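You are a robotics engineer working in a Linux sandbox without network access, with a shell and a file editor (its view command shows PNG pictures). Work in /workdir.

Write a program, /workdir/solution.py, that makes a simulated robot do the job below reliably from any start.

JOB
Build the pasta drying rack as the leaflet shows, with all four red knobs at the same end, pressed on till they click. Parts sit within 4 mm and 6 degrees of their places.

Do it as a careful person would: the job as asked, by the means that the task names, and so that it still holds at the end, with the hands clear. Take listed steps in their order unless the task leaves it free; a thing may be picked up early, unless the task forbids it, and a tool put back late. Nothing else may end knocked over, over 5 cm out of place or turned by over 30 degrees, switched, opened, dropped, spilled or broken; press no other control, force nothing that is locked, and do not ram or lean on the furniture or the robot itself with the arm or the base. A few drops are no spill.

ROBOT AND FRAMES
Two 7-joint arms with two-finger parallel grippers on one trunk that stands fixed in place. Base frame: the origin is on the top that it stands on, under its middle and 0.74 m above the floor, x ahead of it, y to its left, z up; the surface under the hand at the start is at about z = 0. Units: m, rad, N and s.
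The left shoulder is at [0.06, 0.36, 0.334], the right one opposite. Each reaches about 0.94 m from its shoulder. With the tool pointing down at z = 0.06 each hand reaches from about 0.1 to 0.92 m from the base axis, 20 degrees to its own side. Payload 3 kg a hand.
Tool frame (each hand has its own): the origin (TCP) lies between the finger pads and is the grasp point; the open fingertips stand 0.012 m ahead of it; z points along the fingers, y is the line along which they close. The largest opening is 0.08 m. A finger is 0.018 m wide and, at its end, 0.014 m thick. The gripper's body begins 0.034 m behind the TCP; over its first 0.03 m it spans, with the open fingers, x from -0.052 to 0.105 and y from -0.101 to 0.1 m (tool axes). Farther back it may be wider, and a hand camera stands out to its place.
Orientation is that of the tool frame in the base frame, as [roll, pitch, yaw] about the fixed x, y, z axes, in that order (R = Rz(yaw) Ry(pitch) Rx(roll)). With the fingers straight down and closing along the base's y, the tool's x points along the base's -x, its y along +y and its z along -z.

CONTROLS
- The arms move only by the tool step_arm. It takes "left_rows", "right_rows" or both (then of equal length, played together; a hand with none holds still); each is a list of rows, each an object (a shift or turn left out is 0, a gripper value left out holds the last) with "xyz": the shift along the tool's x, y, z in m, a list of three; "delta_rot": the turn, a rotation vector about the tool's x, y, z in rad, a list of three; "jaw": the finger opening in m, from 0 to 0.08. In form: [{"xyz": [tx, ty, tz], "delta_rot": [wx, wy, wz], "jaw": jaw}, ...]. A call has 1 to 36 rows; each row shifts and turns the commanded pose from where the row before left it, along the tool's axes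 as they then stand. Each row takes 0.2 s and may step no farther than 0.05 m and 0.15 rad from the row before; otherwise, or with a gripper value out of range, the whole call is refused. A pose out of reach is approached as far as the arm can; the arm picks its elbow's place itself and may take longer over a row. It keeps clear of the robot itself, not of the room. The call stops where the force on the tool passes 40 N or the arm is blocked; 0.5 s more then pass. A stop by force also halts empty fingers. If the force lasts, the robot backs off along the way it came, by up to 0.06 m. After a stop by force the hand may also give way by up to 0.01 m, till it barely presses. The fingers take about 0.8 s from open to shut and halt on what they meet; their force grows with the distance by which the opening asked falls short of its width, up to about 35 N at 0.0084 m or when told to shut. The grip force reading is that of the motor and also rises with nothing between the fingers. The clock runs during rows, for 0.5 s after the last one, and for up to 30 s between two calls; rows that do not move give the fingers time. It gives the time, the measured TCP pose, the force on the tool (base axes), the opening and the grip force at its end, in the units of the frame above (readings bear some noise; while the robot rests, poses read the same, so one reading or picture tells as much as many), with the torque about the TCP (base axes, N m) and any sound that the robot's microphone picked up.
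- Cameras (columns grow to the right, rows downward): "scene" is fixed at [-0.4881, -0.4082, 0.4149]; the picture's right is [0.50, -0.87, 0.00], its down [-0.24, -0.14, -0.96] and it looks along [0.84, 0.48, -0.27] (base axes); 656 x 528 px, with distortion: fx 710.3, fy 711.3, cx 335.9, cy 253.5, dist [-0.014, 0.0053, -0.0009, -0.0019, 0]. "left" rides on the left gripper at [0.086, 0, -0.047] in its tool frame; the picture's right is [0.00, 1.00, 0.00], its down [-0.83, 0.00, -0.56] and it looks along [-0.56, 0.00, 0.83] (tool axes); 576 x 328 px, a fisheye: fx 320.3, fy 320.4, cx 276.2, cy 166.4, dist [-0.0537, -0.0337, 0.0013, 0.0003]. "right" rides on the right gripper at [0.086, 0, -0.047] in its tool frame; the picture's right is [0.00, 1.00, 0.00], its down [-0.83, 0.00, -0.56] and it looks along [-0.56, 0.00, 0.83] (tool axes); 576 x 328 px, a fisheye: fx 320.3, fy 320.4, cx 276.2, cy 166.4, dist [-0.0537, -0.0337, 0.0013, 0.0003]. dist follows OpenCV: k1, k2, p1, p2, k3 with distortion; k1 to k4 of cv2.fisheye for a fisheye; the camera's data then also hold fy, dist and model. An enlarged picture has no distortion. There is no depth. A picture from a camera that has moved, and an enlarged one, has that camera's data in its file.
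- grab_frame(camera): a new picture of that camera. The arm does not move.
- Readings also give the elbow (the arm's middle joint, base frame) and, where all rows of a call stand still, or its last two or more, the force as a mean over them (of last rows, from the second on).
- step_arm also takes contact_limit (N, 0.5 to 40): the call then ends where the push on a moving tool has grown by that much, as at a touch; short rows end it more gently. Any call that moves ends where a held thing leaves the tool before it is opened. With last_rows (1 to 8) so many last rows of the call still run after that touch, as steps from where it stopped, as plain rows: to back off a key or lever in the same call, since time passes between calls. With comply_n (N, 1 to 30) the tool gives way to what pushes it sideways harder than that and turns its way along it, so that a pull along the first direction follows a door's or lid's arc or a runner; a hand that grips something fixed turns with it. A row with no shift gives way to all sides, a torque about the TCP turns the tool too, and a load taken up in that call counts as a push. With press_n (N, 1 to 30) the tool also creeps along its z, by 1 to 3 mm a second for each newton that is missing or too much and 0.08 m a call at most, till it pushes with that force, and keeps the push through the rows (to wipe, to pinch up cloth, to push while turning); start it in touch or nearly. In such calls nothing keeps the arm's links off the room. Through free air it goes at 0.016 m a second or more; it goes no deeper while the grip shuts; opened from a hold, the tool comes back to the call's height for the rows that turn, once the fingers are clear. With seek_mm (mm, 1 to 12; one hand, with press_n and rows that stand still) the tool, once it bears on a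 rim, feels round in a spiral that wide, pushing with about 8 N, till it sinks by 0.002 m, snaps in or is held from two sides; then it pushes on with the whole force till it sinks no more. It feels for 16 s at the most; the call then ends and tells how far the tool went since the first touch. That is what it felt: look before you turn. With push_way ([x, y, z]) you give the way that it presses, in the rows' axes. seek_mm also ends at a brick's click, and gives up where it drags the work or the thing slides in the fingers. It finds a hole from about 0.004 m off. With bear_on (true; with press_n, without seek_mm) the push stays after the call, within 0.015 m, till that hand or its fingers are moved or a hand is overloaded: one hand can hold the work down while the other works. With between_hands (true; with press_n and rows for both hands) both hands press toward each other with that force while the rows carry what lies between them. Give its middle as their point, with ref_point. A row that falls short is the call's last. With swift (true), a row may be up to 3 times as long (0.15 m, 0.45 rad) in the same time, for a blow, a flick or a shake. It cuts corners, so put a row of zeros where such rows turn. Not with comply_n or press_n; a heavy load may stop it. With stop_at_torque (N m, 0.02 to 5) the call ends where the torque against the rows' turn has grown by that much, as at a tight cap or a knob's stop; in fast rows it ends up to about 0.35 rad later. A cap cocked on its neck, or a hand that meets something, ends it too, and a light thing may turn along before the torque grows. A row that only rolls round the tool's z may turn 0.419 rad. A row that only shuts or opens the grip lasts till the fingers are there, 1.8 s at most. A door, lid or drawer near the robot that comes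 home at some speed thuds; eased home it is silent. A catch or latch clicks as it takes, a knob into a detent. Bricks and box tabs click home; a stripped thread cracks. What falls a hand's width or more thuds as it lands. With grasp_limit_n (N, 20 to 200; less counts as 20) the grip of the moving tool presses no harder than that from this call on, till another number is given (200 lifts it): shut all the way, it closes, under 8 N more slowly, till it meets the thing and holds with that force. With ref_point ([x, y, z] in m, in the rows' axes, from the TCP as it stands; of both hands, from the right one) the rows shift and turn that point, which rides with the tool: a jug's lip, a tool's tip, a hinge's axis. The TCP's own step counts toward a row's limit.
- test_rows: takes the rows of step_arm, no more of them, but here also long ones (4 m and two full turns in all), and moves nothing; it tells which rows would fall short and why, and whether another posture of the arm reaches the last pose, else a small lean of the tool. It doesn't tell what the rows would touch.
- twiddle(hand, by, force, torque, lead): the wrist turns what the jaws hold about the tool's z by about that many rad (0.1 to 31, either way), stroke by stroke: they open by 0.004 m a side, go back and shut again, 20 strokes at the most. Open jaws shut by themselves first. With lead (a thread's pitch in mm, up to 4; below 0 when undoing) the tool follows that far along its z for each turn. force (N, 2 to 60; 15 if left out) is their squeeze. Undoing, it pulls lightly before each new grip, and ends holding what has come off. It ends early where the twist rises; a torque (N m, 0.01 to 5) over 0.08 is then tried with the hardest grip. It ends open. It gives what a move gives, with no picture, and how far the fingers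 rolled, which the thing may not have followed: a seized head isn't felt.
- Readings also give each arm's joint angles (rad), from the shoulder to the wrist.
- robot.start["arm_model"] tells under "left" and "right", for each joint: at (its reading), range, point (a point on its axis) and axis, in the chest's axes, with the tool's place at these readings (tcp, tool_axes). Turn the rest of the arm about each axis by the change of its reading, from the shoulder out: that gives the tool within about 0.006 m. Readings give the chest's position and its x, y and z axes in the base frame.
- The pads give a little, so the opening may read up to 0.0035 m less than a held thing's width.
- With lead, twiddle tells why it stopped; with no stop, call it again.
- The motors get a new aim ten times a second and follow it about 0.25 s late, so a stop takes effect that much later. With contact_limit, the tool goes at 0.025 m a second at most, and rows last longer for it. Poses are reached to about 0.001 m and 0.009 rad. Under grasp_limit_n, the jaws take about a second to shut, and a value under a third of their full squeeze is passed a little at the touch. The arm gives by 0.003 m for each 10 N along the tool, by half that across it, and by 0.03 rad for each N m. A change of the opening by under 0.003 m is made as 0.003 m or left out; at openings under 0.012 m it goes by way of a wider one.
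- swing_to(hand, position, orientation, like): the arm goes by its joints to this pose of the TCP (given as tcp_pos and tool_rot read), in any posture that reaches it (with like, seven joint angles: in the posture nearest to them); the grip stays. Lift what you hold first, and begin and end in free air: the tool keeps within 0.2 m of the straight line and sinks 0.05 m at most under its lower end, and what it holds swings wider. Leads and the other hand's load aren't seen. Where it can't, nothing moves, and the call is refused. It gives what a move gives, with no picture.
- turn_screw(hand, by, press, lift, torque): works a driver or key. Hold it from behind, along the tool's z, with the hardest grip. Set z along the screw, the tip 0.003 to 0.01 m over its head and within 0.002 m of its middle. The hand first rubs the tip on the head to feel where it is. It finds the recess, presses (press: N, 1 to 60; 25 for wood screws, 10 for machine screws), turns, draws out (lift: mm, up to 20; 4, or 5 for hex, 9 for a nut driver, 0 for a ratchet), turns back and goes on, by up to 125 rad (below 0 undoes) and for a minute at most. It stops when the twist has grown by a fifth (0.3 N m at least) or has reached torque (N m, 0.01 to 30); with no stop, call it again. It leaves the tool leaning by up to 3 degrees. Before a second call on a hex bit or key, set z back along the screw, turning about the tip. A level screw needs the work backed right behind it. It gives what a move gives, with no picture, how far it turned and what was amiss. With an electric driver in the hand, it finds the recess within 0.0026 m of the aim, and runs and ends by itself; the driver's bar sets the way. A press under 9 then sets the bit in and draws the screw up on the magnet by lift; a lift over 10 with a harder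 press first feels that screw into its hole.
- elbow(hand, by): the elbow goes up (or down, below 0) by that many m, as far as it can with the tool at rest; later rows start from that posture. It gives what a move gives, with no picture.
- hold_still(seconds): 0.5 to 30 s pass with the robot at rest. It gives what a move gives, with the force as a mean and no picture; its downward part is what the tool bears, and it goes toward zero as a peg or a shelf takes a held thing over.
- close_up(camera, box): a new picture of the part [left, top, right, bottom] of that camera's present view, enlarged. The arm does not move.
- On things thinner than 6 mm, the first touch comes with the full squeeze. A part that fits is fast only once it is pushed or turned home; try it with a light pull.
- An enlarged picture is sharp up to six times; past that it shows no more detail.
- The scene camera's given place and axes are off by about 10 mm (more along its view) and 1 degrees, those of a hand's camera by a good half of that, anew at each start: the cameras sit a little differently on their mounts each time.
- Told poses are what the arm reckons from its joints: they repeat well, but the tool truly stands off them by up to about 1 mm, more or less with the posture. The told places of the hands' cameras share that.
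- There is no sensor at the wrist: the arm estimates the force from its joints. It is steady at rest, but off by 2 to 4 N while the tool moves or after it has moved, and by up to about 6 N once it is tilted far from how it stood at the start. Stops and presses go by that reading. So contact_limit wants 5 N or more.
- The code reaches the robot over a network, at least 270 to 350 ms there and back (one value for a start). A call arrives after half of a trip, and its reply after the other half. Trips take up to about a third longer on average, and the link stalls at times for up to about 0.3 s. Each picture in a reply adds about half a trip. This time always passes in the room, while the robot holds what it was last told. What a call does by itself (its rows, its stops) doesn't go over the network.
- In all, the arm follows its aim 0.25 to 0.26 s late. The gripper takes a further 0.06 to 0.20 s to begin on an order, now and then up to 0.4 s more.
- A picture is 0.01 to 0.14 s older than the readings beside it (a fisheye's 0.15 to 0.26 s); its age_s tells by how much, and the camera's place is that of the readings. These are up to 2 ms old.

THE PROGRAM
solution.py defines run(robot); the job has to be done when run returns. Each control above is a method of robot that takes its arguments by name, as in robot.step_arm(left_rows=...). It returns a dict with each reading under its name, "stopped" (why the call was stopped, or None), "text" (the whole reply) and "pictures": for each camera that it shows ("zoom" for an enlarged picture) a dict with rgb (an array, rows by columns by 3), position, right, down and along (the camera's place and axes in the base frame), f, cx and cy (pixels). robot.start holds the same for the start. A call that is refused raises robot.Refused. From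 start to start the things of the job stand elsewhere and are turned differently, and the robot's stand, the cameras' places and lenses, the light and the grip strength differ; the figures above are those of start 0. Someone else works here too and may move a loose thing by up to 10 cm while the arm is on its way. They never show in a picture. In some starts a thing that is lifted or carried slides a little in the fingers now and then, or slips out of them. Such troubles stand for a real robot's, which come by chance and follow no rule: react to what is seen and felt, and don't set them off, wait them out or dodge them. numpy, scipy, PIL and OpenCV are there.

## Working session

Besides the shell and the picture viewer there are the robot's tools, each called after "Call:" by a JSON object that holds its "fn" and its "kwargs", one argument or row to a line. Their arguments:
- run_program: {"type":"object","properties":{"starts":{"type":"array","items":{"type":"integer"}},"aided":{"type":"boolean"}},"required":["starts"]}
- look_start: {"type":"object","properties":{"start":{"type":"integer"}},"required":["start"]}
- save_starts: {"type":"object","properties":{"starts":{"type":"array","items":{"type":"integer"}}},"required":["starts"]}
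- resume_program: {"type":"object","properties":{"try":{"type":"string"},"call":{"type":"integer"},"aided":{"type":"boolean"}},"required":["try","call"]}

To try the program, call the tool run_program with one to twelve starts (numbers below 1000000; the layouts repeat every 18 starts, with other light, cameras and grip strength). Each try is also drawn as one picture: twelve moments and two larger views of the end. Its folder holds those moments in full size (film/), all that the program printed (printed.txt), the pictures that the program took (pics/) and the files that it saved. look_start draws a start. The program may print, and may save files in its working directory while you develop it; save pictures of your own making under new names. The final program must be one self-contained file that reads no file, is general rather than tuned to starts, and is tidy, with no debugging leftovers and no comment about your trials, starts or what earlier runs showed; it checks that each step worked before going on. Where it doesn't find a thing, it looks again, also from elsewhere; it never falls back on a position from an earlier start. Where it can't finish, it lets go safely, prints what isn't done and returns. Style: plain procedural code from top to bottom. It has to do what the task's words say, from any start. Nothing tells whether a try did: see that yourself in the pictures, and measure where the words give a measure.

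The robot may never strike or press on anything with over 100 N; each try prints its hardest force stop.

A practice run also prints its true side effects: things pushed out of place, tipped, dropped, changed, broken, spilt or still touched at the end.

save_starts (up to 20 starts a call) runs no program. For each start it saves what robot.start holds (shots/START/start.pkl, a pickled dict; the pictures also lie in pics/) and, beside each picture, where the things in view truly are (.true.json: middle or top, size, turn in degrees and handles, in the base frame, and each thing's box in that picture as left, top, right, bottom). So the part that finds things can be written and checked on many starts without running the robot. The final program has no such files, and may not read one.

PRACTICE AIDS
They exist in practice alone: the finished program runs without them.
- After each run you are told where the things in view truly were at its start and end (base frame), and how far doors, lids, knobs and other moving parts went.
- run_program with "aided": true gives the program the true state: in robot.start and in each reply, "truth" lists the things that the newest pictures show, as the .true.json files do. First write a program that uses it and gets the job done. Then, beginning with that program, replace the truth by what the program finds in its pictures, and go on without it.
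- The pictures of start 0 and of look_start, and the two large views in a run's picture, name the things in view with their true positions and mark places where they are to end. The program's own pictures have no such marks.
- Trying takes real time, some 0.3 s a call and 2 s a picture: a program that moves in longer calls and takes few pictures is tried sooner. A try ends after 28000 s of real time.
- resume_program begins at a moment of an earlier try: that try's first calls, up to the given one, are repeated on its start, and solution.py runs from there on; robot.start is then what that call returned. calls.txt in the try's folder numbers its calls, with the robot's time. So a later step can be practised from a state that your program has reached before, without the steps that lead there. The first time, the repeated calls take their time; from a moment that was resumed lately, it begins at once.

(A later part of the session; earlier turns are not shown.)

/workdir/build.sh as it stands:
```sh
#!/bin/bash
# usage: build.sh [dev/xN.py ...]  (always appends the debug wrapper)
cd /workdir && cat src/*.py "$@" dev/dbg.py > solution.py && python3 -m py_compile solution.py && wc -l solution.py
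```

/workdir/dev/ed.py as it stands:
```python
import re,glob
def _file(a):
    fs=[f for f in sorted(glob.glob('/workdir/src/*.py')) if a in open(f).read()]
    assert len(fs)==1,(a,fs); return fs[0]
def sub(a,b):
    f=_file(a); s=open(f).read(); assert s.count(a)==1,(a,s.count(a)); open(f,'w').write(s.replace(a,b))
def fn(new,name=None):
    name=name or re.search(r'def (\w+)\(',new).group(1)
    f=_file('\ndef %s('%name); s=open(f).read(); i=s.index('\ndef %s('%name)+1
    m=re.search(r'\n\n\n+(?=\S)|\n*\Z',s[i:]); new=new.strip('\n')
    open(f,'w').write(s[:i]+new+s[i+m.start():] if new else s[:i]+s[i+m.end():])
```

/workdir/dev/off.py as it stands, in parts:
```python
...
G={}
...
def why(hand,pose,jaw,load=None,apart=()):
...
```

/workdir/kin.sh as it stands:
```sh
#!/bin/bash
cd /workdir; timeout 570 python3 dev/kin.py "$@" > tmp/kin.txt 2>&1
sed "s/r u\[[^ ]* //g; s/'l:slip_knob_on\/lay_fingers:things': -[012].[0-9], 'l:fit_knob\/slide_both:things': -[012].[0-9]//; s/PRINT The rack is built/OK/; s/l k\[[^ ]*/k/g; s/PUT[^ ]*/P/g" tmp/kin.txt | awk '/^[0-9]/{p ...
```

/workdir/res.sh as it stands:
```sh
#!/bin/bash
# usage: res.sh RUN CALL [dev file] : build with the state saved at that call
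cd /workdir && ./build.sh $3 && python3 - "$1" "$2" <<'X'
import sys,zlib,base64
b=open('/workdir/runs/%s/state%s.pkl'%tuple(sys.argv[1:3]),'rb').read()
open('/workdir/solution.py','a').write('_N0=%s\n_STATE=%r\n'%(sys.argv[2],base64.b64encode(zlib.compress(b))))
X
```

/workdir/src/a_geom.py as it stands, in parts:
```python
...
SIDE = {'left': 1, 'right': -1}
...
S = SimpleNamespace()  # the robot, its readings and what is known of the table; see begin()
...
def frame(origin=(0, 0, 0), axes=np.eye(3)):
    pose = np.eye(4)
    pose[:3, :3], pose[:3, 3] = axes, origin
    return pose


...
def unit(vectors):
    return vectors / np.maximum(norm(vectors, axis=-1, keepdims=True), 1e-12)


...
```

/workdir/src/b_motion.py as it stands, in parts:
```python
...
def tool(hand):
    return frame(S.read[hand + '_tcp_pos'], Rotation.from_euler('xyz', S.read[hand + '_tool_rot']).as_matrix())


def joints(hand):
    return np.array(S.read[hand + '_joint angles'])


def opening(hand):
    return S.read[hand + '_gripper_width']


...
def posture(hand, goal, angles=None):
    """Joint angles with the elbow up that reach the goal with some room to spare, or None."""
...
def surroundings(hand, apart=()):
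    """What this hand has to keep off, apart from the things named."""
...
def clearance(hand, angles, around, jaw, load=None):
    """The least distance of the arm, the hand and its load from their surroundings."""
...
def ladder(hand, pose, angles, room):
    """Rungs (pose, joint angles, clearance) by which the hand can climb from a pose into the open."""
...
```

```bash
cd /workdir && cat dev/kin.py | head -150; cat src/b_motion.py
```

```text
# kinematic stand-in: python3 dev/kin.py LAYOUT... [-v]
import sys,os; os.environ['OMP_NUM_THREADS']='1'; os.environ['OPENBLAS_NUM_THREADS']='1'; sys.path.insert(0,'/workdir/dev')
from off import *
import time, traceback
cv2.setNumThreads(1)
LAY=pickle.load(open('/workdir/tmp/layouts.pkl','rb'))
def layout(k):
    L=LAY[k]; get=lambda n:[t for t in L if n in t['name']]
    def board(name,part,rel,dyaw):
        b=get(name)
        if b: return level((*b[0]['centre'][:2],0),b[0]['yaw'])
        ps=get(part); yaw=(ps[0]['yaw']+dyaw)%180-180
        return level((*np.mean([p['centre'][:2] for p in ps],0),0),yaw)@shift(-rel)
    U=board('upright board','rack upright',.0775,0); R=board('rod board','drying rod',0,90)
    b=get('rack base')[0]; l=get('leaflet')[0]; t=get('tray')[0]
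    th=[(LEAFLET,level((*l['centre'][:2],0),l['yaw'])@shift(y=-.096)),(BASE,level((*b['centre'][:2],BASE_TOP),b['yaw'])),(TRAY,level((*t['centre'][:2],.01),t['yaw']))]
    th+=[(UPRIGHT,U@shift(x,0,.16)) for x in (.045,.11)]+[(ROD,R@shift(-.095,y,.027)) for y in (-.075,-.025,.025,.075)]+[(KNOB,U@shift(x,y,.021)) for x in (-.1,-.04) for y in (-.085,-.025)]
    yh=np.clip(round((U[1,3]+.318)/.05)*.05,0,.2)+.628
    return th,U,R,yh,(.678 if k in (0,10) else .72)
class Robot:
    class Refused(Exception): pass
    def __init__(s,k): s.start=pickle.load(open('/workdir/shots/%d/start.pkl'%k,'rb')); s.n=0; s.worst=[]
    def at(s,h,q):
        p=forward(h,q)[0]; return {h+'_joint angles':q,h+'_tcp_pos':p[:3,3],h+'_tool_rot':Rotation.from_matrix(p[:3,:3]).as_euler('xyz')}
    def swing_to(s,hand,position,orientation,like):
        s.n+=1; return dict(s.at(hand,np.array(like)),stopped=None,text='')
    def hold_still(s,**k): return dict(stopped=None,text='')
    def step_arm(s,**k):
        s.n+=1; out=dict(stopped=None,text='heard: snap' if 'left_rows' in k and 'right_rows' in k else '')
        for h in HANDS:
            p,q=tool(h),joints(h)
            for r in k.get(h+'_rows',[]):
                if 'jaw' in r: out[h+'_gripper_width']=r['jaw'] or W[0]
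                p=p@twist(np.r_[r.get('xyz',[0]*3),r.get('delta_rot',[0]*3)])
                for i in range(30):
                    pose,pts,ax=forward(h,q); e=gap(pose,p)
                    if norm(e)<1e-6: break
                    J=np.vstack([np.cross(ax,pose[:3,3]-pts).T,ax.T]); q=np.clip(q+np.linalg.pinv(J)@e,S.arm[h].low-.03,S.arm[h].high+.03)
                if norm(e)>2e-3: OUT.append('   SHORT %s %.1f'%(h,norm(e)*1e3))
                if 'xyz' in r:
                    c=clearance(h,q,surroundings(h),opening(h))
                    if c<-.0005: s.worst.append((round(c*1e3,1),h[0]+':'+'/'.join([f.name for f in traceback.extract_stack() if f.name not in ('call','move','slide','step_arm','g')][-2:])+':'+min(why(h,q,opening(h)).items(),key=lambda kv:kv[1][0])[0][3:]))
            if h+'_rows' in k: out.update(s.at(h,q))
        return out
W=[0]; OUT=[]
def patch(name):
    def d(f): f.orig=G.get(name); G[name]=f; return f
    return d
@patch('snap')
def _(hand,point,half): return SimpleNamespace(hand=hand,tool=tool(hand),pose=tool(hand)@S.eye[hand],hands=[hand_blocks(h) for h in HANDS])
@patch('locate')
def _(pictures,shape,guess,*a,**k): return guess,1.
@patch('fit')
def _(views,spread,reaches): return np.zeros(len(spread)),1.
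@patch('calibrate_on_fingers')
def _(hand): return True
@patch('measure_table')
def _(hand): G['look_down'](hand,(.38,.36*SIDE[hand],0),.39,.55); S.table_high[:2]=CUR[4],CUR[3]; S.table_low[1]=CUR[3]-1.388
@patch('detect')
def _(pictures,shape,*a,**k): return [note(sh,p) for sh,p in TRUE if sh is shape and G['missing'](sh) and not any(t.shape is sh and norm(t.pose[:3,3]-p[:3,3])<.003 for t in S.things)]
@patch('clutter')
def _():
    base=S.base; G['look_down']('right',(.3,.09,0),.39,.55)
    pts=[apply(P_,np.vstack([skin([((-a,-b,0),(a,b,.01))],.02),block_edges(((-a,-b,0),(a,b,.01)),.006)[:,:3]])) for P_,a,b in ((CUR[1],.14,.12),(CUR[2],.135,.11))]
    pts+=[apply(t.pose,t.shape.edges[::3,:3]) for t in S.things if t is not base]
    pts+=[circle(0,.085,1,count=60)[:,[1,2,0]]+S.arm[h].points[0]*(1,1,0) for h in HANDS]+[circle(0,.05,1)[:,[1,2,0]]]
    pts=np.vstack(pts); return pts[pts[:,2]<.06,:2]
@patch('close_on')
def _co(hand,thing,grasp,width,jaw,*a):
    W[0]=width
    try: _co.orig(hand,thing,grasp,width,jaw,*a)
    finally: W[0]=0
    TRUE[:]=[(s,p) for s,p in TRUE if not (s is thing.shape and norm(p[:3,3]-thing.pose[:3,3])<.003)]
@patch('put_down')
def _pd(hand,place):
    sh=S.held[hand].shape; _pd.orig(hand,place); TRUE.append((sh,place)); OUT.append('PUT%s'%np.rint([*place[:3,3]*1e3,yaw_of(place)]).astype(int).tolist())
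@patch('looks_like')
def _(*a): return False
def eul(p): return np.rint(Rotation.from_matrix(p[:3,:3]).as_euler('xyz',degrees=True)).astype(int).tolist()
@patch('pick')
def _cg(hand,thing,r):
    _cg.orig(hand,thing,r)
    if r: OUT.append('%s %s%s%s'%(hand[0],thing.shape.name[0],eul(r[0]@turn('y',180)),eul(r[4])))
    return r
G['P']=lambda *a:None; G['_fmt']=lambda a:''; G['_FLIM']=[0]; G['_resume']=lambda:False; G['_checkpoint']=lambda:None; G['print']=lambda *a:OUT.append('PRINT '+' '.join(map(str,a)))
if os.path.exists('/workdir/dev/kinx.py'): exec(open('/workdir/dev/kinx.py').read())
if 'run' not in G: exec(open('/workdir/dev/x5.py').read(),G)
G['attempt'].__kwdefaults__['tries']=4
def one(k):
    global CUR,TRUE
    CUR=layout(k); TRUE=list(CUR[0]); OUT.clear(); r=Robot(k); t=time.time()
    try: G['run'](r)
    except Setback as e: OUT.append('SETBACK %s %s'%(e,[f.name for f in traceback.extract_tb(e.__traceback__)][2:]))
    except Exception: OUT.append(traceback.format_exc())
    w={}
    for c,n in r.worst: w[n]=min(w.get(n,9),float(c))
    return '%d: %.0fs %d calls base %s %s\n   %s'%(k,time.time()-t,r.n,np.rint([*S.base.pose[:2,3]*1e3,yaw_of(S.base.pose)]) if getattr(S,'base',None) else None,w,' '.join(OUT).replace(', ',',').replace('][0,0,0]',']').replace('r k[0,0,180]','K'))
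if __name__=='__main__':
    from multiprocessing import Pool
    ks=[int(a) for a in sys.argv[1:]] or range(18)
    with Pool(os.cpu_count(),maxtasksperchild=1) as p:
        for o in p.imap(one,ks): print(o,flush=True)
# ---------------------------------------------------------------- readings

def call(control, **arguments):
    try:
        reply = getattr(S.robot, control)(**arguments)
    except S.robot.Refused as refusal:
        raise Setback(f'{control} was refused ({refusal})') from refusal
    S.read.update(reply)
    S.heard += [row for row in reply['text'].split('\n') if row.startswith('heard')]
    return reply


def tool(hand):
    return frame(S.read[hand + '_tcp_pos'], Rotation.from_euler('xyz', S.read[hand + '_tool_rot']).as_matrix())


def joints(hand):
    return np.array(S.read[hand + '_joint angles'])


def opening(hand):
    return S.read[hand + '_gripper_width']


def force(hand):
    return np.array(S.read[hand + '_wrist_force'])


def note(shape, pose, fitted=False):
    """Enters a thing in the list of what stands on the table."""
    thing = SimpleNamespace(shape=shape, pose=pose, fitted=fitted)
    S.things.append(thing)
    return thing


def enlist(thing, where):
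    """Counts a thing as a fitted part of the rack."""
    thing.fitted, S.rack[thing.shape.name, where] = True, thing


def forget(thing):
    S.things = [other for other in S.things if other is not thing]


def hand_blocks(hand):
    return np.vstack([BODY, finger_blocks(opening(hand))]), tool(hand)


# ---------------------------------------------------------------- reach and clearance

ELBOW_SLACK = 0.012  # plans leave this much of the elbow's range (rad) for later corrections


def forward(hand, angles):
    """The tool's pose, and a point on each joint's axis with that axis, at these joint angles."""
    arm, pose, points, axes = S.arm[hand], S.chest, [], []
    for axis, point, angle in zip(arm.axes, arm.points, angles - arm.at):
        points.append(apply(pose, point))
        axes.append(pose[:3, :3] @ axis)
        spin = rotation(axis * angle)
        pose = pose @ frame(point - spin @ point, spin)
    return pose @ arm.tool, np.array(points), np.array(axes)


def posture(hand, goal, angles=None):
    """Joint angles with the elbow up that reach the goal with some room to spare, or None."""
    low, high = S.arm[hand].low, S.arm[hand].high
    if angles is None:
        wrist = apply(goal, (0, 0, -0.2)) - S.arm[hand].points[0]
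        bearing, heading = np.arctan2(wrist[1], wrist[0]), np.radians(yaw_of(goal))
        middle = (low[6] + high[6]) / 2
        roll = (SIDE[hand] * (heading - bearing) - middle + np.pi) % (2 * np.pi) - np.pi + middle
        angles = np.array([-SIDE[hand] * bearing, -0.3, 0, 2.3, 0, 1.1, roll])
    for step in range(40):
        pose, points, axes = forward(hand, angles)
        error = gap(pose, goal)
        if step > 8 and norm(error) < 2e-4:
            return angles if norm((points[4] - points[0])[:2]) > 0.16 or points[4][2] > 0.5 else None
        jacobian = np.vstack([np.cross(axes, pose[:3, 3] - points).T, axes.T])
        inverse = jacobian.T @ inv(jacobian @ jacobian.T + 1e-4 * np.eye(6))
        wish = np.maximum(0, low + 0.3 - angles) - np.maximum(0, angles - high + 0.3)
        wish[2] -= 0.3 * angles[2]
        change = inverse @ error + (step < 8) * (wish - inverse @ jacobian @ wish)
        angles = np.clip(angles + change * 0.4 / max(0.4, abs(change).max()), low, high)
    return None


def arm_balls(hand, pose, points, axes):
    """Middles and radii of balls that cover an arm from its foot to the hand's flange."""
    shoulder, elbow, wrist, forearm = points[0], points[3], points[4], -SIDE[hand] * axes[4]
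    links = ((shoulder * (1, 1, 0.2), shoulder, 0.08),
             (shoulder - 0.07 * axes[1], shoulder + 0.07 * axes[1], 0.065),
             (shoulder, points[2], 0.07),
             (elbow - 0.055 * axes[3], elbow + 0.055 * axes[3], 0.062),
             (wrist - 0.33 * forearm, wrist, 0.06),
             (wrist - 0.2 * forearm, wrist - 0.08 * SIDE[hand] * axes[5], 0.055),
             (apply(pose, (0, 0, -0.14)), apply(pose, (0, 0, -0.26)), 0.052))
    return np.vstack([np.linspace(a, b, 5) for a, b, _ in links]), np.repeat([link[2] for link in links], 5)


def surroundings(hand, apart=()):
    """What this hand has to keep off, apart from the things named."""
    other = OTHER[hand]
    items = [(thing.shape.blocks, thing.pose) for thing in S.things if not any(thing is a for a in apart)]
    items.append(hand_blocks(other))
    if S.held[other]:
        items.append((S.held[other].shape.blocks, tool(other) @ S.held[other].pose))
    return placed_blocks(items) + arm_balls(other, *forward(other, joints(other)))


def clearance(hand, angles, around, jaw, load=None):
    """The least distance of the arm, the hand and its load from their surroundings."""
    into, half, other_balls, other_radii = around
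    pose, points, axes = forward(hand, angles)
    balls, radii = arm_balls(hand, pose, points, axes)
    ends = [BODY_SKIN, skin(finger_blocks(jaw), 0.02)] + ([apply(load.pose, load.shape.skin)] if load else [])
    ends = apply(pose, np.vstack(ends))
    middles, sizes = np.vstack([ends, balls[15:]]), np.r_[np.zeros(len(ends)), radii[15:]]
    beyond = abs(in_blocks(into, middles)) - half
    to_things = norm(np.maximum(beyond, 0), axis=2) + np.minimum(beyond.max(2), 0) - sizes
    to_other = cdist(other_balls, middles) - other_radii[:, None] - sizes - 0.015
    to_own = cdist(balls[:10], ends) - radii[:10, None]
    to_mast = norm(middles[:, :2], axis=1) - sizes - 0.01
    to_bounds = np.c_[S.table_high - middles, middles - S.table_low] - sizes[:, None]
    return min(distances.min(initial=1) for distances in (to_things, to_other, to_own, to_mast, to_bounds))


def reachable(hand, poses, jaw, apart=(), margin=0.001, load=None):
    """Whether the hand can stand at each of these poses in turn without touching anything."""
    around, angles = surroundings(hand, apart), None
    for pose in poses:
        angles = posture(hand, pose, angles)
        folded = angles is None or angles[3] > S.arm[hand].high[3] - ELBOW_SLACK
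        if folded or clearance(hand, angles, around, jaw, load) < margin:
            return False
    return True


# ---------------------------------------------------------------- moving

def rows_between(a, b, step, spin):
    way = gap(a, b)
    count = int(np.ceil(max(1, norm(way[:3]) / step, norm(way[3:]) / spin)))
    poses = [between(a, b, i / count) for i in range(count + 1)]
    steps = [gap(frame(), inv(p) @ q) for p, q in zip(poses, poses[1:])]
    return [{'xyz': six[:3].tolist(), 'delta_rot': six[3:].tolist()} for six in steps]


def move(hand, *poses, step=0.02, spin=0.13, **options):
    """Goes straight through these poses; tells whether it got to the last one."""
    rows = sum((rows_between(a, b, step, spin) for a, b in zip((S.aim[hand],) + poses, poses)), [])
    for first in range(0, len(rows), 36):
        if call('step_arm', **{hand + '_rows': rows[first:first + 36]}, **options)['stopped']:
            break
    left_over = gap(tool(hand), poses[-1])
    arrived = not S.read['stopped'] and norm(left_over[:3]) < 0.004 and norm(left_over[3:]) < 0.03
    S.aim[hand] = poses[-1] if arrived else tool(hand)
    return arrived


def slide(hand, way, **options):
    return move(hand, frame(way) @ S.aim[hand], **options)


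def slide_both(rows=1, **ways):
    call('step_arm', **{hand + '_rows': [{'xyz': (way @ S.aim[hand][:3, :3] / rows).tolist()}] * rows
                        for hand, way in ways.items()})
    S.aim = {hand: tool(hand) if S.read['stopped'] else frame(way) @ S.aim[hand] for hand, way in ways.items()}


def set_jaw(hand, *widths):
    call('step_arm', **{hand + '_rows': [{'jaw': width} for width in widths]})
    return opening(hand)


def swing(hand, goal, angles, halvings=3):
    """Swings the arm by its joints; in two halves where the tool would stray too far for one swing."""
    middle = (joints(hand) + angles) / 2
    halfway = forward(hand, middle)[0]
    strays = (norm(gap(between(tool(hand), goal, 0.5), halfway)[:3]) > 0.12
              or halfway[2, 3] < min(tool(hand)[2, 3], goal[2, 3]) - 0.025)
    if not (strays and halvings):
        with suppress(Setback):
            call('swing_to', hand=hand, position=goal[:3, 3].tolist(), like=angles.tolist(),
                 orientation=Rotation.from_matrix(goal[:3, :3]).as_euler('xyz').tolist())
            S.aim[hand] = tool(hand) if S.read['stopped'] else goal
            return not S.read['stopped']
    return halvings > 0 and swing(hand, halfway, middle, halvings - 1) and swing(hand, goal, angles, halvings - 1)


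def rest_pose(hand, aside=0.47):
    return downward((0.38, np.clip(aside * SIDE[hand], S.table_low[1] + 0.14, S.table_high[1] - 0.14), 0.38), 0)


def ladder(hand, pose, angles, room):
    """Rungs (pose, joint angles, clearance) by which the hand can climb from a pose into the open."""
    rungs = [(pose, angles, room(angles))]
    while len(rungs) < 14 and rungs[-1][0][2, 3] < 0.5:
        pose, angles, clear = rungs[-1]
        least = min(0.015, max(clear - 0.001, rungs[0][2] - 0.001, 0.003 * len(rungs) - 0.02))
        for way in ((0, 0, 1), (1, 0, 1), (-1, 0, 1), (0, -SIDE[hand], 1), (0, SIDE[hand], 1), (1, 0, 0)):
            step = frame(0.035 * unit(np.array(way))) @ pose
            bent = posture(hand, step, angles)
            if bent is not None and room(bent) > least:
                rungs.append((step, bent, room(bent)))
                break
        else:
            break
    return rungs


def route(hand, goal, jaw):
    """The rungs up from the hand's place, the stops that it swings to and the rungs down to the goal, or None."""
    around, end = surroundings(hand), posture(hand, goal)
    if end is None:
        return None

    def room(angles):
        return clearance(hand, angles, around, jaw, S.held[hand])

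    def clear(first, last):
        length = abs(last[1] - first[1]).max()
        shares = sorted(np.linspace(0, 1, 2 + int(length / 0.07))[1:-1], key=lambda share: share * 8.1 % 1)
        return min(first[2], last[2]) > 0.008 and all(
            room(first[1] + share * (last[1] - first[1])) + 0.002
            > min(0.017, first[2] + 0.02 * length * share, last[2] + 0.02 * length * (1 - share)) for share in shares)

    up, down = ladder(hand, S.aim[hand], joints(hand), room), ladder(hand, goal, end, room)
    for i, j in sorted(product(range(len(up)), range(len(down))), key=sum):
        if clear(up[i], down[j]):
            return up[1:i + 1], [down[j]], down[:j][::-1]
    for pose in (rest_pose(hand, aside) for aside in (0.47, 0.25, 0.05, -0.15)):
        angles = posture(hand, pose)
        if angles is not None:
            stop = pose, angles, room(angles)
            i, j = (next((n for n, rung in enumerate(rungs) if clear(rung, stop)), -1) for rungs in (up, down))
            if min(i, j) >= 0:
                return up[1:i + 1], [stop, down[j]], down[:j][::-1]
    return None


def travel(hand, goal):
    """Takes the hand through free air to the goal; tells whether it got there."""
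    way = route(hand, goal, opening(hand))
    if way is None:
        return False
    up, stops, down = way
    arrived = ((not up or move(hand, *(rung[0] for rung in up), step=0.04))
               and all(swing(hand, pose, angles) for pose, angles, _ in stops)
               and (not down or move(hand, *(rung[0] for rung in down))))
    S.haven[hand] = S.aim[hand]
    return arrived


def retire(hand):
    """Takes a hand to its rest; tells whether it got there."""
    rest = rest_pose(hand)
    return norm(gap(tool(hand), rest)) < 0.03 or (
        reachable(hand, [rest], opening(hand), load=S.held[hand]) and travel(hand, rest))


def park(hand):
    """Retires a hand, after the other one if that is in the way; tells whether it got there."""
    return retire(hand) or (retire(OTHER[hand]) and retire(hand))
```

```bash
cd /workdir && cat dev/off.py | head -60; cat > dev/kinx.py <<'X'
_rt=G['route']
_seen=[0]
def _route(hand,goal,jaw):
    r=_rt(hand,goal,jaw)
    if r is None and hand=='left' and norm(tool(hand)[:2,3]-(.18,-.04))<.05 and _seen[0]<1:
        _seen[0]+=1
        around=surroundings(hand)
        room=lambda a: clearance(hand,a,around,jaw,S.held[hand])
        up=ladder(hand,S.aim[hand],joints(hand),room)
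        for p,a,c in up: OUT.append('\nRUNG %s %s %.1f %s'%(np.rint(p[:3,3]*1e3),np.round(a,2),c*1e3,min(why(hand,a,jaw).items(),key=lambda kv:kv[1][0])))
        OUT.append('\nlim %s %s'%(np.round(S.arm[hand].low,2),np.round(S.arm[hand].high,2)))
    return r
G['route']=_route
_tv=G['travel']
def _travel(hand,goal):
    if hand=='left' and norm(goal[:2,3]-(.18,-.04))<.05 and goal[2,3]<.1:
        w=_rt(hand,goal,opening(hand))
        for part in w:
            OUT.append('\n--')
            for p,a,c in part: OUT.append('\nIN %s %s %.1f'%(np.rint(p[:3,3]*1e3),np.round(a,2),c*1e3))
    return _tv(hand,goal)
G['travel']=_travel
X
./kin.sh 13 >/dev/null; cut -c1-200 tmp/kin.txt; rm dev/kinx.py
```

```text
# offline helpers: load src + logs
import pickle, sys, os, glob
import numpy as np, cv2
G={}
def load(parts=None):
    fs=sorted(glob.glob('/workdir/src/*.py'))
    src=''.join(open(f).read() for f in fs)
    exec(compile(src,'solution','exec'),G)
    return G
load(); globals().update(G)
np.set_printoptions(precision=3,suppress=True,linewidth=200)
def rawlog(run):
    return sum((pickle.load(open(f,'rb')) for f in glob.glob('/workdir/runs/%s/log.pkl'%run) or sorted(glob.glob('/workdir/data/log_%s_*.pkl'%run))),[])
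def runs(prefix): return [f.split('/')[-1] for f in sorted(glob.glob('/workdir/runs/%s*'%prefix))]
def pics(run,by=None):
    L=rawlog(run)
    out=[]
    for d in L:
        if by and by not in d['by']: continue
        d=dict(d); d['rgb']=cv2.imdecode(d['rgb'],1).astype(np.float32); out.append(SimpleNamespace(**d))
    return out
def bgr(p): return np.ascontiguousarray(p.rgb.astype(np.uint8)[...,::-1])
def sheet(ims,cols,out='/workdir/tmp/m.png',labels=None):
    h=max(i.shape[0] for i in ims); w=max(i.shape[1] for i in ims); T=[]
    for n,i in enumerate(ims):
        if i.ndim==2: i=np.dstack([i]*3)
        t=np.zeros((h,w,3),np.uint8); t[:i.shape[0],:i.shape[1]]=i
        if labels: cv2.putText(t,str(labels[n]),(4,14),0,0.5,(0,255,255),1)
        T.append(t)
    while len(T)%cols: T.append(np.zeros_like(T[0]))
    cv2.imwrite(out,np.vstack([np.hstack(T[i:i+cols]) for i in range(0,len(T),cols)]))
SH={v.name:v for v in G.values() if isinstance(v,SimpleNamespace) and hasattr(v,'edges')}
def draw(p,fits,size=576,crop=None,edges=None):
    """fits: list of (shape, pose in camera frame)"""
    im=bgr(p); o=np.zeros(2); n=len(im)
    if crop:
        px=np.vstack([project(p,apply(s,sh.skin)) for sh,s in fits]); lo,hi=px.min(0),px.max(0)
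        n=int(min(len(im),(hi-lo).max()*crop)); o=np.clip((lo+hi)/2-n/2,0,len(im)-n).astype(int)
        im=im[o[1]:o[1]+n,o[0]:o[0]+n]
    k=size/n; im=cv2.resize(im,(size,size),interpolation=cv2.INTER_CUBIC if k>1 else cv2.INTER_AREA)
    for sh,seen in fits:
        it=note(sh,p.pose@seen); e=sh.edges[in_sight(p.pose,apply(it.pose,sh.edges[:,:3]),p.hands)]; forget(it)
        s=scan(p,e,seen,0.001)
        if s is None: continue
        ok=((s.strength>0)&(abs(s.offsets)<s.near[:,None])).any(1)
        for q,g in zip(s.pixels,ok):
            q=(q-o+.5)*k-.5
            cv2.circle(im,(int(round(q[0])),int(round(q[1]))),1,(0,255,0) if g else (255,0,255),-1)
    return im
def fake(start=2):
    st=pickle.load(open('/workdir/shots/%d/start.pkl'%start,'rb'))
    begin(SimpleNamespace(start=st))
def put(hand,pose,jaw=None):
    q=posture(hand,pose); assert q is not None
    S.read[hand+'_joint angles']=q; S.read[hand+'_tcp_pos']=pose[:3,3]; S.read[hand+'_tool_rot']=Rotation.from_matrix(pose[:3,:3]).as_euler('xyz'); S.aim[hand]=pose
    if jaw is not None: S.read[hand+'_gripper_width']=jaw
    return q
def T(p,r): return frame(np.array(p)*1e-3,Rotation.from_euler('xyz',r,degrees=True).as_matrix())
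def state(run,n):
    class Un(pickle.Unpickler):
13: 101s 384 calls base [370.  -0. -90.] {}
   r u[0,10,90] r u[0,15,90] r t[0,0,0][0,0,180] l r[10,-15,-3][30,0,0] l r[0,-15,0][10,0,0] l r[12,29,-174] r r[0,0,0] PUT[407,388,27,-92] l r[10,0,0][10,0,0] l k[0,0,0] 
-- 
IN [ 292. -207.  114.] [ 1.18  0.5  -0.    1.98 -0.    0.66 -0.3 ] 1.8 
IN [ 292. -207.  149.] [ 1.18  0.43  0.    1.98 -0.    0.73 -0.3 ] 18.1 
-- 
IN [180. -40. 139.] [ 1.28 -0.   -0.    2.67 -0.    0.47 -1.86] 15.9 
-- 
IN [180. -40. 104.] [ 1.28  0.1  -0.    2.67 -0.    0.37 -1.86] 14.0 
IN [180. -40.  69.] [ 1.28  0.22 -0.    2.66 -0.    0.26 -1.86] 14.7 PUT[180,-40,11,180] 
RUNG [180. -40.  68.] [ 1.28  0.22 -0.    2.66 -0.    0.26 -1.86] 15.0 ('to_things',(15.0,[19,466],(39,930))) 
lim [-2.82 -1.69 -2.82  0.14 -2.82 -0.54 -3.61] [2.82 1.69 2.82 3.01 2.82 3.08 2.04] PRINT Setback: no knob is where it seemed to be. PRINT Setback: the left hand found no place to look from. PRINT Se
```

```bash
cd /workdir && python3 - <<'X'
import sys; sys.path.insert(0,'dev')
from ed import *
fn('''
def ladder(hand, pose, angles, room):
    """Rungs (pose, joint angles, clearance) by which the hand can climb from a pose into the open."""
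    rungs = [(pose, angles, room(angles))]
    ways = unit(np.array([(0, 0, 1), (1, 0, 1), (-1, 0, 1), (0, -SIDE[hand], 1), (0, SIDE[hand], 1), (1, 0, 0)]))
    while len(rungs) < 14 and rungs[-1][0][2, 3] < 0.5:
        pose, angles, clear = rungs[-1]
        wanted = max(clear - 0.001, rungs[0][2] - 0.001, 0.003 * len(rungs) - 0.02)
        for enough, way in product((0.015, 0.008), ways):
            step = frame(0.035 * way) @ pose
            bent = posture(hand, step, angles)
            if bent is not None and room(bent) > min(enough, wanted):
                rungs.append((step, bent, room(bent)))
                break
        else:
            break
    return rungs
''')
X
grep -n "def unit" -A3 src/a_geom.py; ./kin.sh 9 10 11 12 13 14 15 16 17
```

```text
71:def unit(vectors):
72-    return vectors / np.maximum(norm(vectors, axis=-1, keepdims=True), 1e-12)
73-
74-

9: 61s 481 calls base [370. 135. -90.] {'r:retire/travel:other': -12.3, 'l:fit_rod/lay_fingers:things': -0.7, }   r t[0,0,0][0,0,180] l r[10,-15,-3][30,0,0] l r[0,0,0][10,0,0] l r[0,-15,0] l r[0,30,180] K K K K OK.
10: 78s 539 calls base [360. 175. -90.] {'l:fit_rod/steer:things': -2.0, 'r:retire/travel:other': -12.3, 'l:fit_rod/lay_fingers:things': -0.7, }   r t[0,0,0][0,0,180] l r[0,-15,0][20,0,0] l r[0,-15,0][10,0,0] l r[0,30,180] l r[12,29,-174] K K k P K k P K OK.
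11: 68s 513 calls base [370. 150. -90.] {'l:fit_rod/steer:things': -2.0, 'r:retire/travel:other': -12.3, 'l:fit_rod/lay_fingers:things': -0.7, }   r t[0,0,0][0,0,180] l r[0,-15,0][20,0,0] l r[0,0,0][10,0,0] l r[0,30,180] l r[12,29,-174] K K K k P K OK.
12: 80s 532 calls base [390.  90. -85.] {'r:retire/travel:other': -3.4, 'l:fit_rod/lay_fingers:things': -0.7}   r t[0,0,0][0,0,180] l r[0,-15,0][20,0,0] l r[0,-15,0][10,0,0] l r[12,29,-174] l r[0,45,180] K k P K k P K k P K OK.
13: 102s 597 calls base [370.  -0. -90.] {}   r t[0,0,0][0,0,180] l r[10,-15,-3][30,0,0] l r[0,-15,0][10,0,0] l r[12,29,-174] r r[0,0,0] P l r[10,0,0][10,0,0] k P K k P K k P K k P K OK.
14: 62s 477 calls base [370. 135. -85.] {'l:fit_rod/lay_fingers:things': -0.7, 'r:retire/travel:other': -3.2, }   r t[0,0,0][0,0,180] l r[0,-15,0][30,0,0] l r[0,-15,0][20,0,0] l r[12,29,-174] l r[0,45,180] K K K K OK.
15: 91s 551 calls base [370.  60. -90.] {'l:fit_rod/lay_fingers:things': -0.7, 'r:retire/travel:other': -12.7}   r t[0,0,0][0,0,180] l r[0,-15,0][20,0,0] l r[0,-15,0][10,0,0] l r[12,29,-174] r r[0,0,0][-10,0,0] P l r[0,-15,0] K k P K k P K k P K OK.
16: 89s 550 calls base [370.   5. -90.] {}   r t[0,0,0][0,0,180] l r[0,-15,0][20,0,0] l r[0,-15,0][10,0,0] l r[0,30,180] l r[12,29,-174] K k P K k P K k P K OK.
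17: 82s 533 calls base [350. 100. -90.] {'r:retire/travel:other': -3.7, 'l:fit_rod/lay_fingers:things': -0.7, }   r t[0,0,180] l r[0,-15,0][30,0,0] l r[0,30,180][10,0,0] l r[12,29,-174] l r[12,29,-174] K k P K k P K k P K OK.
```

```bash
cd /workdir && ./kin.sh 0 1 2 3 4 5 6 7 8
```

```text
0: 81s 524 calls base [350. 125. -90.] {'l:fit_rod/steer:things': -2.0, 'r:retire/travel:other': -12.3, 'l:fit_rod/lay_fingers:things': -0.7, }   r t[0,0,0][0,0,180] l r[0,-15,0][30,0,0] l r[0,-15,0][20,0,0] l r[0,-15,0] l r[0,30,180] K K k P K k P K OK.
1: 73s 520 calls base [370. 150. -90.] {'l:fit_rod/steer:things': -2.0, 'r:retire/travel:other': -12.1, 'l:fit_rod/lay_fingers:things': -0.7, }   r t[0,0,180] l r[0,-15,0][20,0,0] l r[0,0,0][10,0,0] l r[0,-15,0] l r[0,-15,0] K K K k P K OK.
2: 92s 566 calls base [370.  35. -90.] {'l:fit_rod/lay_fingers:things': -0.7, 'l:_pd/put_down:things': -2.7, 'l:put_down/let_go:things': -1.0}   r t[0,0,0][0,0,180] l r[0,-15,0][20,0,0] l r[0,-15,0][10,0,0] l r[0,30,180] l r[-11,-20,4] k P K k P K k P K k P K OK.
3: 102s 592 calls base [370.  40. -90.] {'l:fit_rod/lay_fingers:things': -0.7, 'l:_pd/put_down:things': -1.7, 'l:put_down/let_go:things': -0.9}   r t[0,0,0][0,0,180] l r[0,-15,0][20,0,0] l r[0,-15,0][10,0,0] l r[12,29,-174] r r[0,0,0][-10,0,0] P l r[0,0,0] k P K k    SHORT left 4.9    SHORT left 4.7 P K k P K k P K OK.
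4: 64s 492 calls base [350. 105. -90.] {'l:thread_rod/steer:things': -3.1, 'r:retire/travel:other': -12.0, 'l:fit_rod/lay_fingers:things': -0.7, }   r t[0,0,0][0,0,180] l r[10,-15,-3][40,0,0] l r[0,-15,0][20,0,0] l r[0,30,180] l r[0,30,180] K K K k P K OK.
5: 62s 508 calls base [370. 200. -90.] {'l:fit_rod/steer:things': -2.0, 'r:retire/travel:other': -12.4, 'l:fit_rod/lay_fingers:things': -0.7, }   r t[0,0,0][0,0,180] l r[0,-15,0][20,0,0] l r[0,0,0][10,0,0] l r[0,0,0] l r[0,-15,0] K K K K OK.
6: 69s 500 calls base [370. 110. -90.] {'l:thread_rod/let_go:other': -2.8, 'r:retire/travel:other': -12.3, 'l:fit_rod/lay_fingers:things': -0.7, }   r t[0,0,0][0,0,180] l r[0,-15,0][20,0,0] l r[0,-15,0][10,0,0] l r[12,29,-174] l r[12,29,-174] K K k P K k P K OK.
7: 63s 499 calls base [370.  70. -90.] {'l:fit_rod/lay_fingers:things': -0.7}   r t[0,0,0][0,0,180] l r[10,-15,-3][30,0,0] l r[0,-15,0][10,0,0] l r[0,30,180] l r[0,45,180] K K K k P K OK.
8: 73s 504 calls base [370. 135. -90.] {'r:retire/travel:other': -12.1, 'l:fit_rod/lay_fingers:things': -0.7, }   r t[0,0,0][0,0,180] l r[0,-10,0][20,0,0] l r[0,0,0][10,0,0] l r[0,-15,0] l r[0,30,180] K K K k P K OK.
```

```bash
cd /workdir && ./res.sh 044_start160 88 && echo "_LAST=4" >> solution.py && grep -n "_LAST" dev/dbg.py | head
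```

```text
1829 solution.py
89:    if _K[0]>globals().get('_LAST',99): raise SystemError('last')
```

Call:
{"fn": "resume_program", "kwargs": {
  "try": "044_start160",
  "call": 88,
  "aided": true
}}

```text
start 160: the program ran to its end; ended at 298 s after 27 calls; force stops 0; side effects: none; picture: runs/045_start160/film.png
truly, at the start (base frame, m): pasta rack base middle [0.228, -0.006, 0.019], turned -1.0 degrees; flour tray middle [0.446, -0.198, 0.018], turned -15.0 degrees; rack upright middle [0.387, -0.362, 0.094], turned -84.0 degrees; rack upright middle [0.394, -0.426, 0.094], turned -84.0 degrees; drying rod middle [0.251, 0.367, 0.027], turned 153.0 degrees; drying rod middle [0.296, 0.345, 0.027], turned 153.0 degrees; drying rod middle [0.341, 0.322, 0.027], turned 153.0 degrees; drying rod middle [0.385, 0.299, 0.027], turned -27.0 degrees; rod knob middle [0.288, -0.227, 0.021], turned 6.0 degrees; rod knob middle [0.294, -0.286, 0.021], turned 6.0 degrees; rod knob middle [0.347, -0.22, 0.021], turned 6.0 degrees; rod knob middle [0.354, -0.28, 0.021], turned 6.0 degrees; pasta rack leaflet middle [0.602, 0.263, 0.133], turned -92.0 degrees; upright board middle [0.383, -0.317, 0.015], turned -84.0 degrees; gingham napkin middle [0.326, -0.618, 0.021], its own corners [[0.291, -0.567, 0.0], [0.237, -0.638, 0.0], [0.437, -0.716, 0.0], [0.397, -0.549, 0.0]], 32% lying open
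truly, at the end (base frame, m): pasta rack base middle [0.371, 0.004, 0.019], turned -90.0 degrees; flour tray middle [0.446, -0.198, 0.018], turned -15.0 degrees; rack upright middle [0.371, -0.086, 0.094], turned 90.0 degrees; rack upright middle [0.371, 0.094, 0.094], turned 90.0 degrees; drying rod middle [0.251, 0.367, 0.027], turned 153.0 degrees; drying rod middle [0.296, 0.345, 0.027], turned 153.0 degrees; drying rod middle [0.341, 0.322, 0.027], turned 153.0 degrees; drying rod middle [0.385, 0.299, 0.027], turned -27.0 degrees; rod knob middle [0.288, -0.227, 0.021], turned 6.0 degrees; rod knob middle [0.294, -0.286, 0.021], turned 6.0 degrees; rod knob middle [0.347, -0.22, 0.021], turned 6.0 degrees; rod knob middle [0.354, -0.28, 0.021], turned 6.0 degrees; pasta rack leaflet middle [0.602, 0.263, 0.133], turned -92.0 degrees; upright board middle [0.383, -0.317, 0.015], turned -84.0 degrees; rod board middle [0.318, 0.333, 0.014], turned -117.0 degrees
```

```bash
cd /workdir && cat src/a_geom.py src/y_begin.py
```

```text
"""Builds the pasta drying rack in the leaflet's order: base, uprights, tray, rods, knobs.

Parts are found with the hand cameras by fitting models of their edges. The right hand sets
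the base, the uprights, the tray and the knobs; the left hand threads the rods. While one hand
fits a part, the other one watches or backs it.

Poses are 4 x 4 matrices in the robot's base frame; angles in arguments are in degrees.
"""
from contextlib import suppress
from copy import copy
from itertools import chain, islice, product
from types import SimpleNamespace

import cv2
import numpy as np
from numpy.linalg import inv, norm
from scipy.ndimage import gaussian_filter1d
from scipy.spatial.distance import cdist
from scipy.spatial.transform import Rotation

HANDS = ('left', 'right')
OTHER = {'left': 'right', 'right': 'left'}
SIDE = {'left': 1, 'right': -1}
OPEN = 0.08

S = SimpleNamespace()  # the robot, its readings and what is known of the table; see begin()


class Setback(Exception):
    """A step did not go as it should."""


def require(condition, trouble):
    if not condition:
        raise Setback(trouble)


# ---------------------------------------------------------------- geometry

def frame(origin=(0, 0, 0), axes=np.eye(3)):
    pose = np.eye(4)
    pose[:3, :3], pose[:3, 3] = axes, origin
    return pose


def shift(x=0., y=0., z=0.):
    return frame((x, y, z))


def rotation(vector):
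    return cv2.Rodrigues(np.array(vector, float))[0]


def turn(axis, degrees):
    return frame(axes=rotation(np.eye(3)['xyz'.index(axis)] * np.radians(degrees)))


def twist(six):
    return frame(six[:3], rotation(six[3:6]))


def gap(a, b):
    """The shift and the rotation vector that lead from pose a to pose b."""
    return np.r_[b[:3, 3] - a[:3, 3], cv2.Rodrigues(b[:3, :3] @ a[:3, :3].T)[0].ravel()]


def apply(pose, points):
    return np.asarray(points, float) @ pose[:3, :3].T + pose[:3, 3]


def unit(vectors):
    return vectors / np.maximum(norm(vectors, axis=-1, keepdims=True), 1e-12)


def yaw_of(pose):
    return np.degrees(np.arctan2(-pose[0, 1], pose[1, 1]))


def level(origin, yaw):
    return frame(origin) @ turn('z', yaw)


def downward(origin, heading, tilt=0., roll=0.):
    """A tool pose with the fingers down and the camera looking toward heading.

    tilt leans the wrist toward the heading, roll leans it to the right of the heading.
    """
    return level(origin, heading) @ turn('x', roll) @ turn('y', 180 + tilt)


def between(a, b, share):
    way = gap(a, b) * share
    return frame(a[:3, 3] + way[:3], rotation(way[3:]) @ a[:3, :3])


# ---------------------------------------------------------------- models of the parts
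# An edge sample is a row: point, tangent, the normals of the two faces that meet there, and
# a radius for the outline of a cylinder. A block is a box given by two opposite corners.

def line(a, b, face=(0, 0, 0), other=(0, 0, 0), radius=0., every=0.003, inset=0.0015):
    a, b = np.array(a, float), np.array(b, float)
    length, way = norm(b - a), unit(b - a)
    along = np.linspace(inset, length - inset, max(3, int(length / every)))
    return np.c_[a + along[:, None] * way, np.tile(np.r_[way, face, other, radius], (len(along), 1))]


def circle(x, radius, facing, y=0., hole=False, count=24):
    angle = np.arange(count) * 2 * np.pi / count
    out = np.c_[0 * angle, np.cos(angle), np.sin(angle)]
    face = np.tile([facing, 0, 0], (count, 1))
    return np.c_[(x, y, 0) + radius * out, np.cross([1, 0, 0], out), face, face if hole else out, 0 * angle]


def barrel(start, end, radius, every):
    return np.vstack([line((start, 0, 0), (end, 0, 0), radius=r, every=every) for r in (radius, -radius)])


def block_edges(block, every=0.003, inset=0.0015):
    corner, axis, lines = np.array(block, float), np.eye(3), []
    for i, s, t in product(range(3), (0, 1), (0, 1)):
        j, k = (i + 1) % 3, (i + 2) % 3
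        foot = axis[j] * corner[s, j] + axis[k] * corner[t, k]
        lines.append(line(foot + axis[i] * corner[0, i], foot + axis[i] * corner[1, i],
                          axis[j] * (2 * s - 1), axis[k] * (2 * t - 1), every=every, inset=inset))
    return np.vstack(lines)


def skin(blocks, every=0.013):
    """Points spread over the faces of blocks."""
    points = []
    for low, high in np.array(blocks):
        ticks = [np.linspace(a, b, 2 + int((b - a) / every)) for a, b in zip(low, high)]
        grid = np.array(list(product(*ticks)))
        points.append(grid[((grid == low) | (grid == high)).any(1)])
    return np.vstack(points)


def model(name, blocks, edges, hides=False, glossy=False, every=0.013):
    """A shape. One that hides is taken to block the view; of a glossy one only the colour is trusted."""
    blocks = np.array(blocks)
    low, high = blocks.min((0, 1)), blocks.max((0, 1))
    return SimpleNamespace(name=name, blocks=blocks, edges=np.vstack(edges), hides=hides, glossy=glossy,
                           skin=skin(blocks, every), middle=(low + high) / 2, radius=norm(high - low) / 2,
                           core=skin(0.6 * blocks + 0.4 * blocks.mean(1, keepdims=True), every / 2))


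# The base's origin is the middle of its top; x runs along it, from the heads to the knobs.
BASE_TOP, SLOT_X, SLOT_DEPTH = 0.032, 0.09, 0.022
SLAB = ((-0.1248, -0.0598, -BASE_TOP), (0.1248, 0.0598, -0.0002))
BASE = model('base', [SLAB], [block_edges(SLAB, 0.004)]
             + [line((x + d, -0.02, -0.0002), (x + d, 0.02, -0.0002))
                for x in (-SLOT_X, SLOT_X) for d in (-0.0068, 0.0068)], hides=True)

# An upright's origin is the middle of its row of holes; x runs through them.
HOLES, POST = (-0.066, -0.022, 0.022, 0.066), 0.15
BAR = ((-0.006, -0.085, -0.018), (0.006, 0.085, 0.018))
LEG = ((-0.006, -0.02, -POST + 0.0003), (0.006, 0.02, -0.018))
T_EDGES = np.vstack([block_edges(BAR), block_edges(LEG)])
UPRIGHT = model('upright', [BAR, LEG],
                [T_EDGES[(abs(T_EDGES[:, 2] + 0.018) > 1e-4) | (abs(T_EDGES[:, 1]) > 0.021)]]
                + [circle(0.006 * s, 0.0055, s, y, True, 16) for s in (-1, 1) for y in HOLES], hides=True)

# The tray's origin is the middle of its underside.
TRAY_HEIGHT = 0.016
PAN = ((-0.065, -0.025, 0.0005), (0.065, 0.025, TRAY_HEIGHT - 0.0005))
RIM = [(0.0647 * x, 0.0247 * y, 0.0151) for x, y in ((1, 1), (-1, 1), (-1, -1), (1, -1))]
TRAY = model('tray', [PAN], [line(RIM[i - 1], RIM[i], inset=0.007) for i in range(4)], glossy=True)

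# A rod's origin is the shoulder under its head; x runs to its tip.
SHAFT, HEAD = 0.206, 0.016
ROD = model('rod', [((0, -0.005, -0.005), (SHAFT, 0.005, 0.005)), ((-HEAD, -0.009, -0.009), (0, 0.009, 0.009))],
            [barrel(0.004, SHAFT - 0.002, 0.005, 0.003), barrel(0.003 - HEAD, 0, 0.0093, 0.001),
             circle(0, 0.0093, 1), circle(-HEAD, 0.0063, -1), circle(SHAFT, 0.003, 1, count=16)])

# A knob's origin is its middle; x runs from its mouth to its closed end.
KNOB_HALF, KNOB_RADIUS = 0.01, 0.011
KNOB = model('knob', [((-KNOB_HALF, -0.01, -0.01), (KNOB_HALF, 0.01, 0.01))],
             [barrel(-KNOB_HALF, 0.007, KNOB_RADIUS, 0.001), circle(-KNOB_HALF, KNOB_RADIUS, -1, count=48),
              circle(KNOB_HALF, 0.008, 1, count=32), circle(-KNOB_HALF, 0.006, -1, hole=True)])

# The leaflet's origin is the middle of its foot; x runs along the foot and the sheet leans toward y.
LEAFLET = model('leaflet', [((-0.21, 0.015 * i, 0), (0.21, 0.195, 0.0265 * (i + 1))) for i in range(10)],
                [line((x, 0, 0), end, every=0.006) for x in (-0.21, 0.21) for end in ((0, 0, 0), (x, 0.15, 0.265))],
                every=0.06)

# The hand in its tool frame: palm, the boxes on its back and front, and a finger's sharp edges.
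BODY = [((-0.021, -0.102, -0.1), (0.021, 0.102, -0.035)), ((-0.052, -0.018, -0.082), (-0.021, 0.018, -0.044)),
        ((0.07, -0.014, -0.082), (0.105, 0.014, -0.047)), ((0.021, -0.006, -0.1), (0.07, 0.006, -0.065)),
        ((-0.04, -0.09, -0.13), (0.04, 0.09, -0.1))]
BODY_SKIN = skin(BODY)
FINGER_LINES = 1e-3 * np.array([
    [(8.96, 9.47, 7.18), (9.23, 9.39, -7.59)], [(9.11, 14.26, 7.51), (9.33, 14.3, -7.98)],
    [(9.42, 16.23, -6.84), (10.56, 24.52, -21.03)], [(7.76, 2.24, 10.9), (8.43, 10.08, 10.5)],
    [(-6.5, 1.38, -6.18), (-6.81, 7.38, -6.2)], [(10.87, 10.79, -22.84), (10.65, 15.15, -22.58)]])


def finger_edges(opening):
    return np.vstack([line(*((ends + (0, opening / 2, 0)) * (1, side, 1)), every=0.0008, inset=0.0012)
                      for ends in FINGER_LINES for side in (-1, 1)])


def finger_blocks(opening):
    finger = np.array([((-0.009, 0, -0.008), (0.009, 0.0145, 0.011)),
                       ((-0.01, 0.008, -0.016), (0.01, 0.021, -0.008)),
                       ((-0.0105, 0.01, -0.035), (0.0105, 0.026, -0.016))]) + (0, opening / 2, 0)
    return np.vstack([finger, np.sort(finger * (1, -1, 1), axis=1)])


def placed_blocks(items):
    """For (blocks, pose) pairs: each block's transform from the base frame, and its half size."""
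    into = [inv(pose @ frame((low + high) / 2)) for blocks, pose in items for low, high in blocks]
    half = [(high - low) / 2 for blocks, pose in items for low, high in blocks]
    return np.reshape(into, (-1, 4, 4)), np.reshape(half, (-1, 1, 3))


def in_blocks(into, points):
    return points @ into[:, :3, :3].transpose(0, 2, 1) + into[:, None, :3, 3]




# ---------------------------------------------------------------- the job

def begin(robot):
    start = robot.start
    S.robot, S.read, S.lens = robot, dict(start), start['pictures']
    S.chest, S.heard, S.in_vain = frame(start['chest position']), [], 0
    S.things, S.emptied, S.barred, S.rack, S.threaded = [], [], [], {}, None
    S.table_low, S.table_high = np.array([-2., -2, 0]), np.array([2., 2, 2])
    S.arm, S.aim, S.haven, S.eye, S.held, S.mounts, S.table = {}, {}, {}, {}, {}, {}, {}
    for hand in HANDS:
        arm = start['arm_model'][hand]
        low, high = np.array(arm['range']).T + [[0.04], [-0.04]]
        high[3] += ELBOW_SLACK
        S.arm[hand] = SimpleNamespace(
            at=np.array(arm['at']), low=low, high=high, points=np.array(arm['point']), axes=unit(np.array(arm['axis'])),
            tool=frame(arm['tcp'], Rotation.from_matrix(np.transpose(arm['tool_axes'])).as_matrix()))
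        S.aim[hand], S.haven[hand], S.held[hand], S.mounts[hand] = tool(hand), tool(hand), None, {}
        S.eye[hand] = inv(tool(hand)) @ told_pose(S.lens[hand])
```

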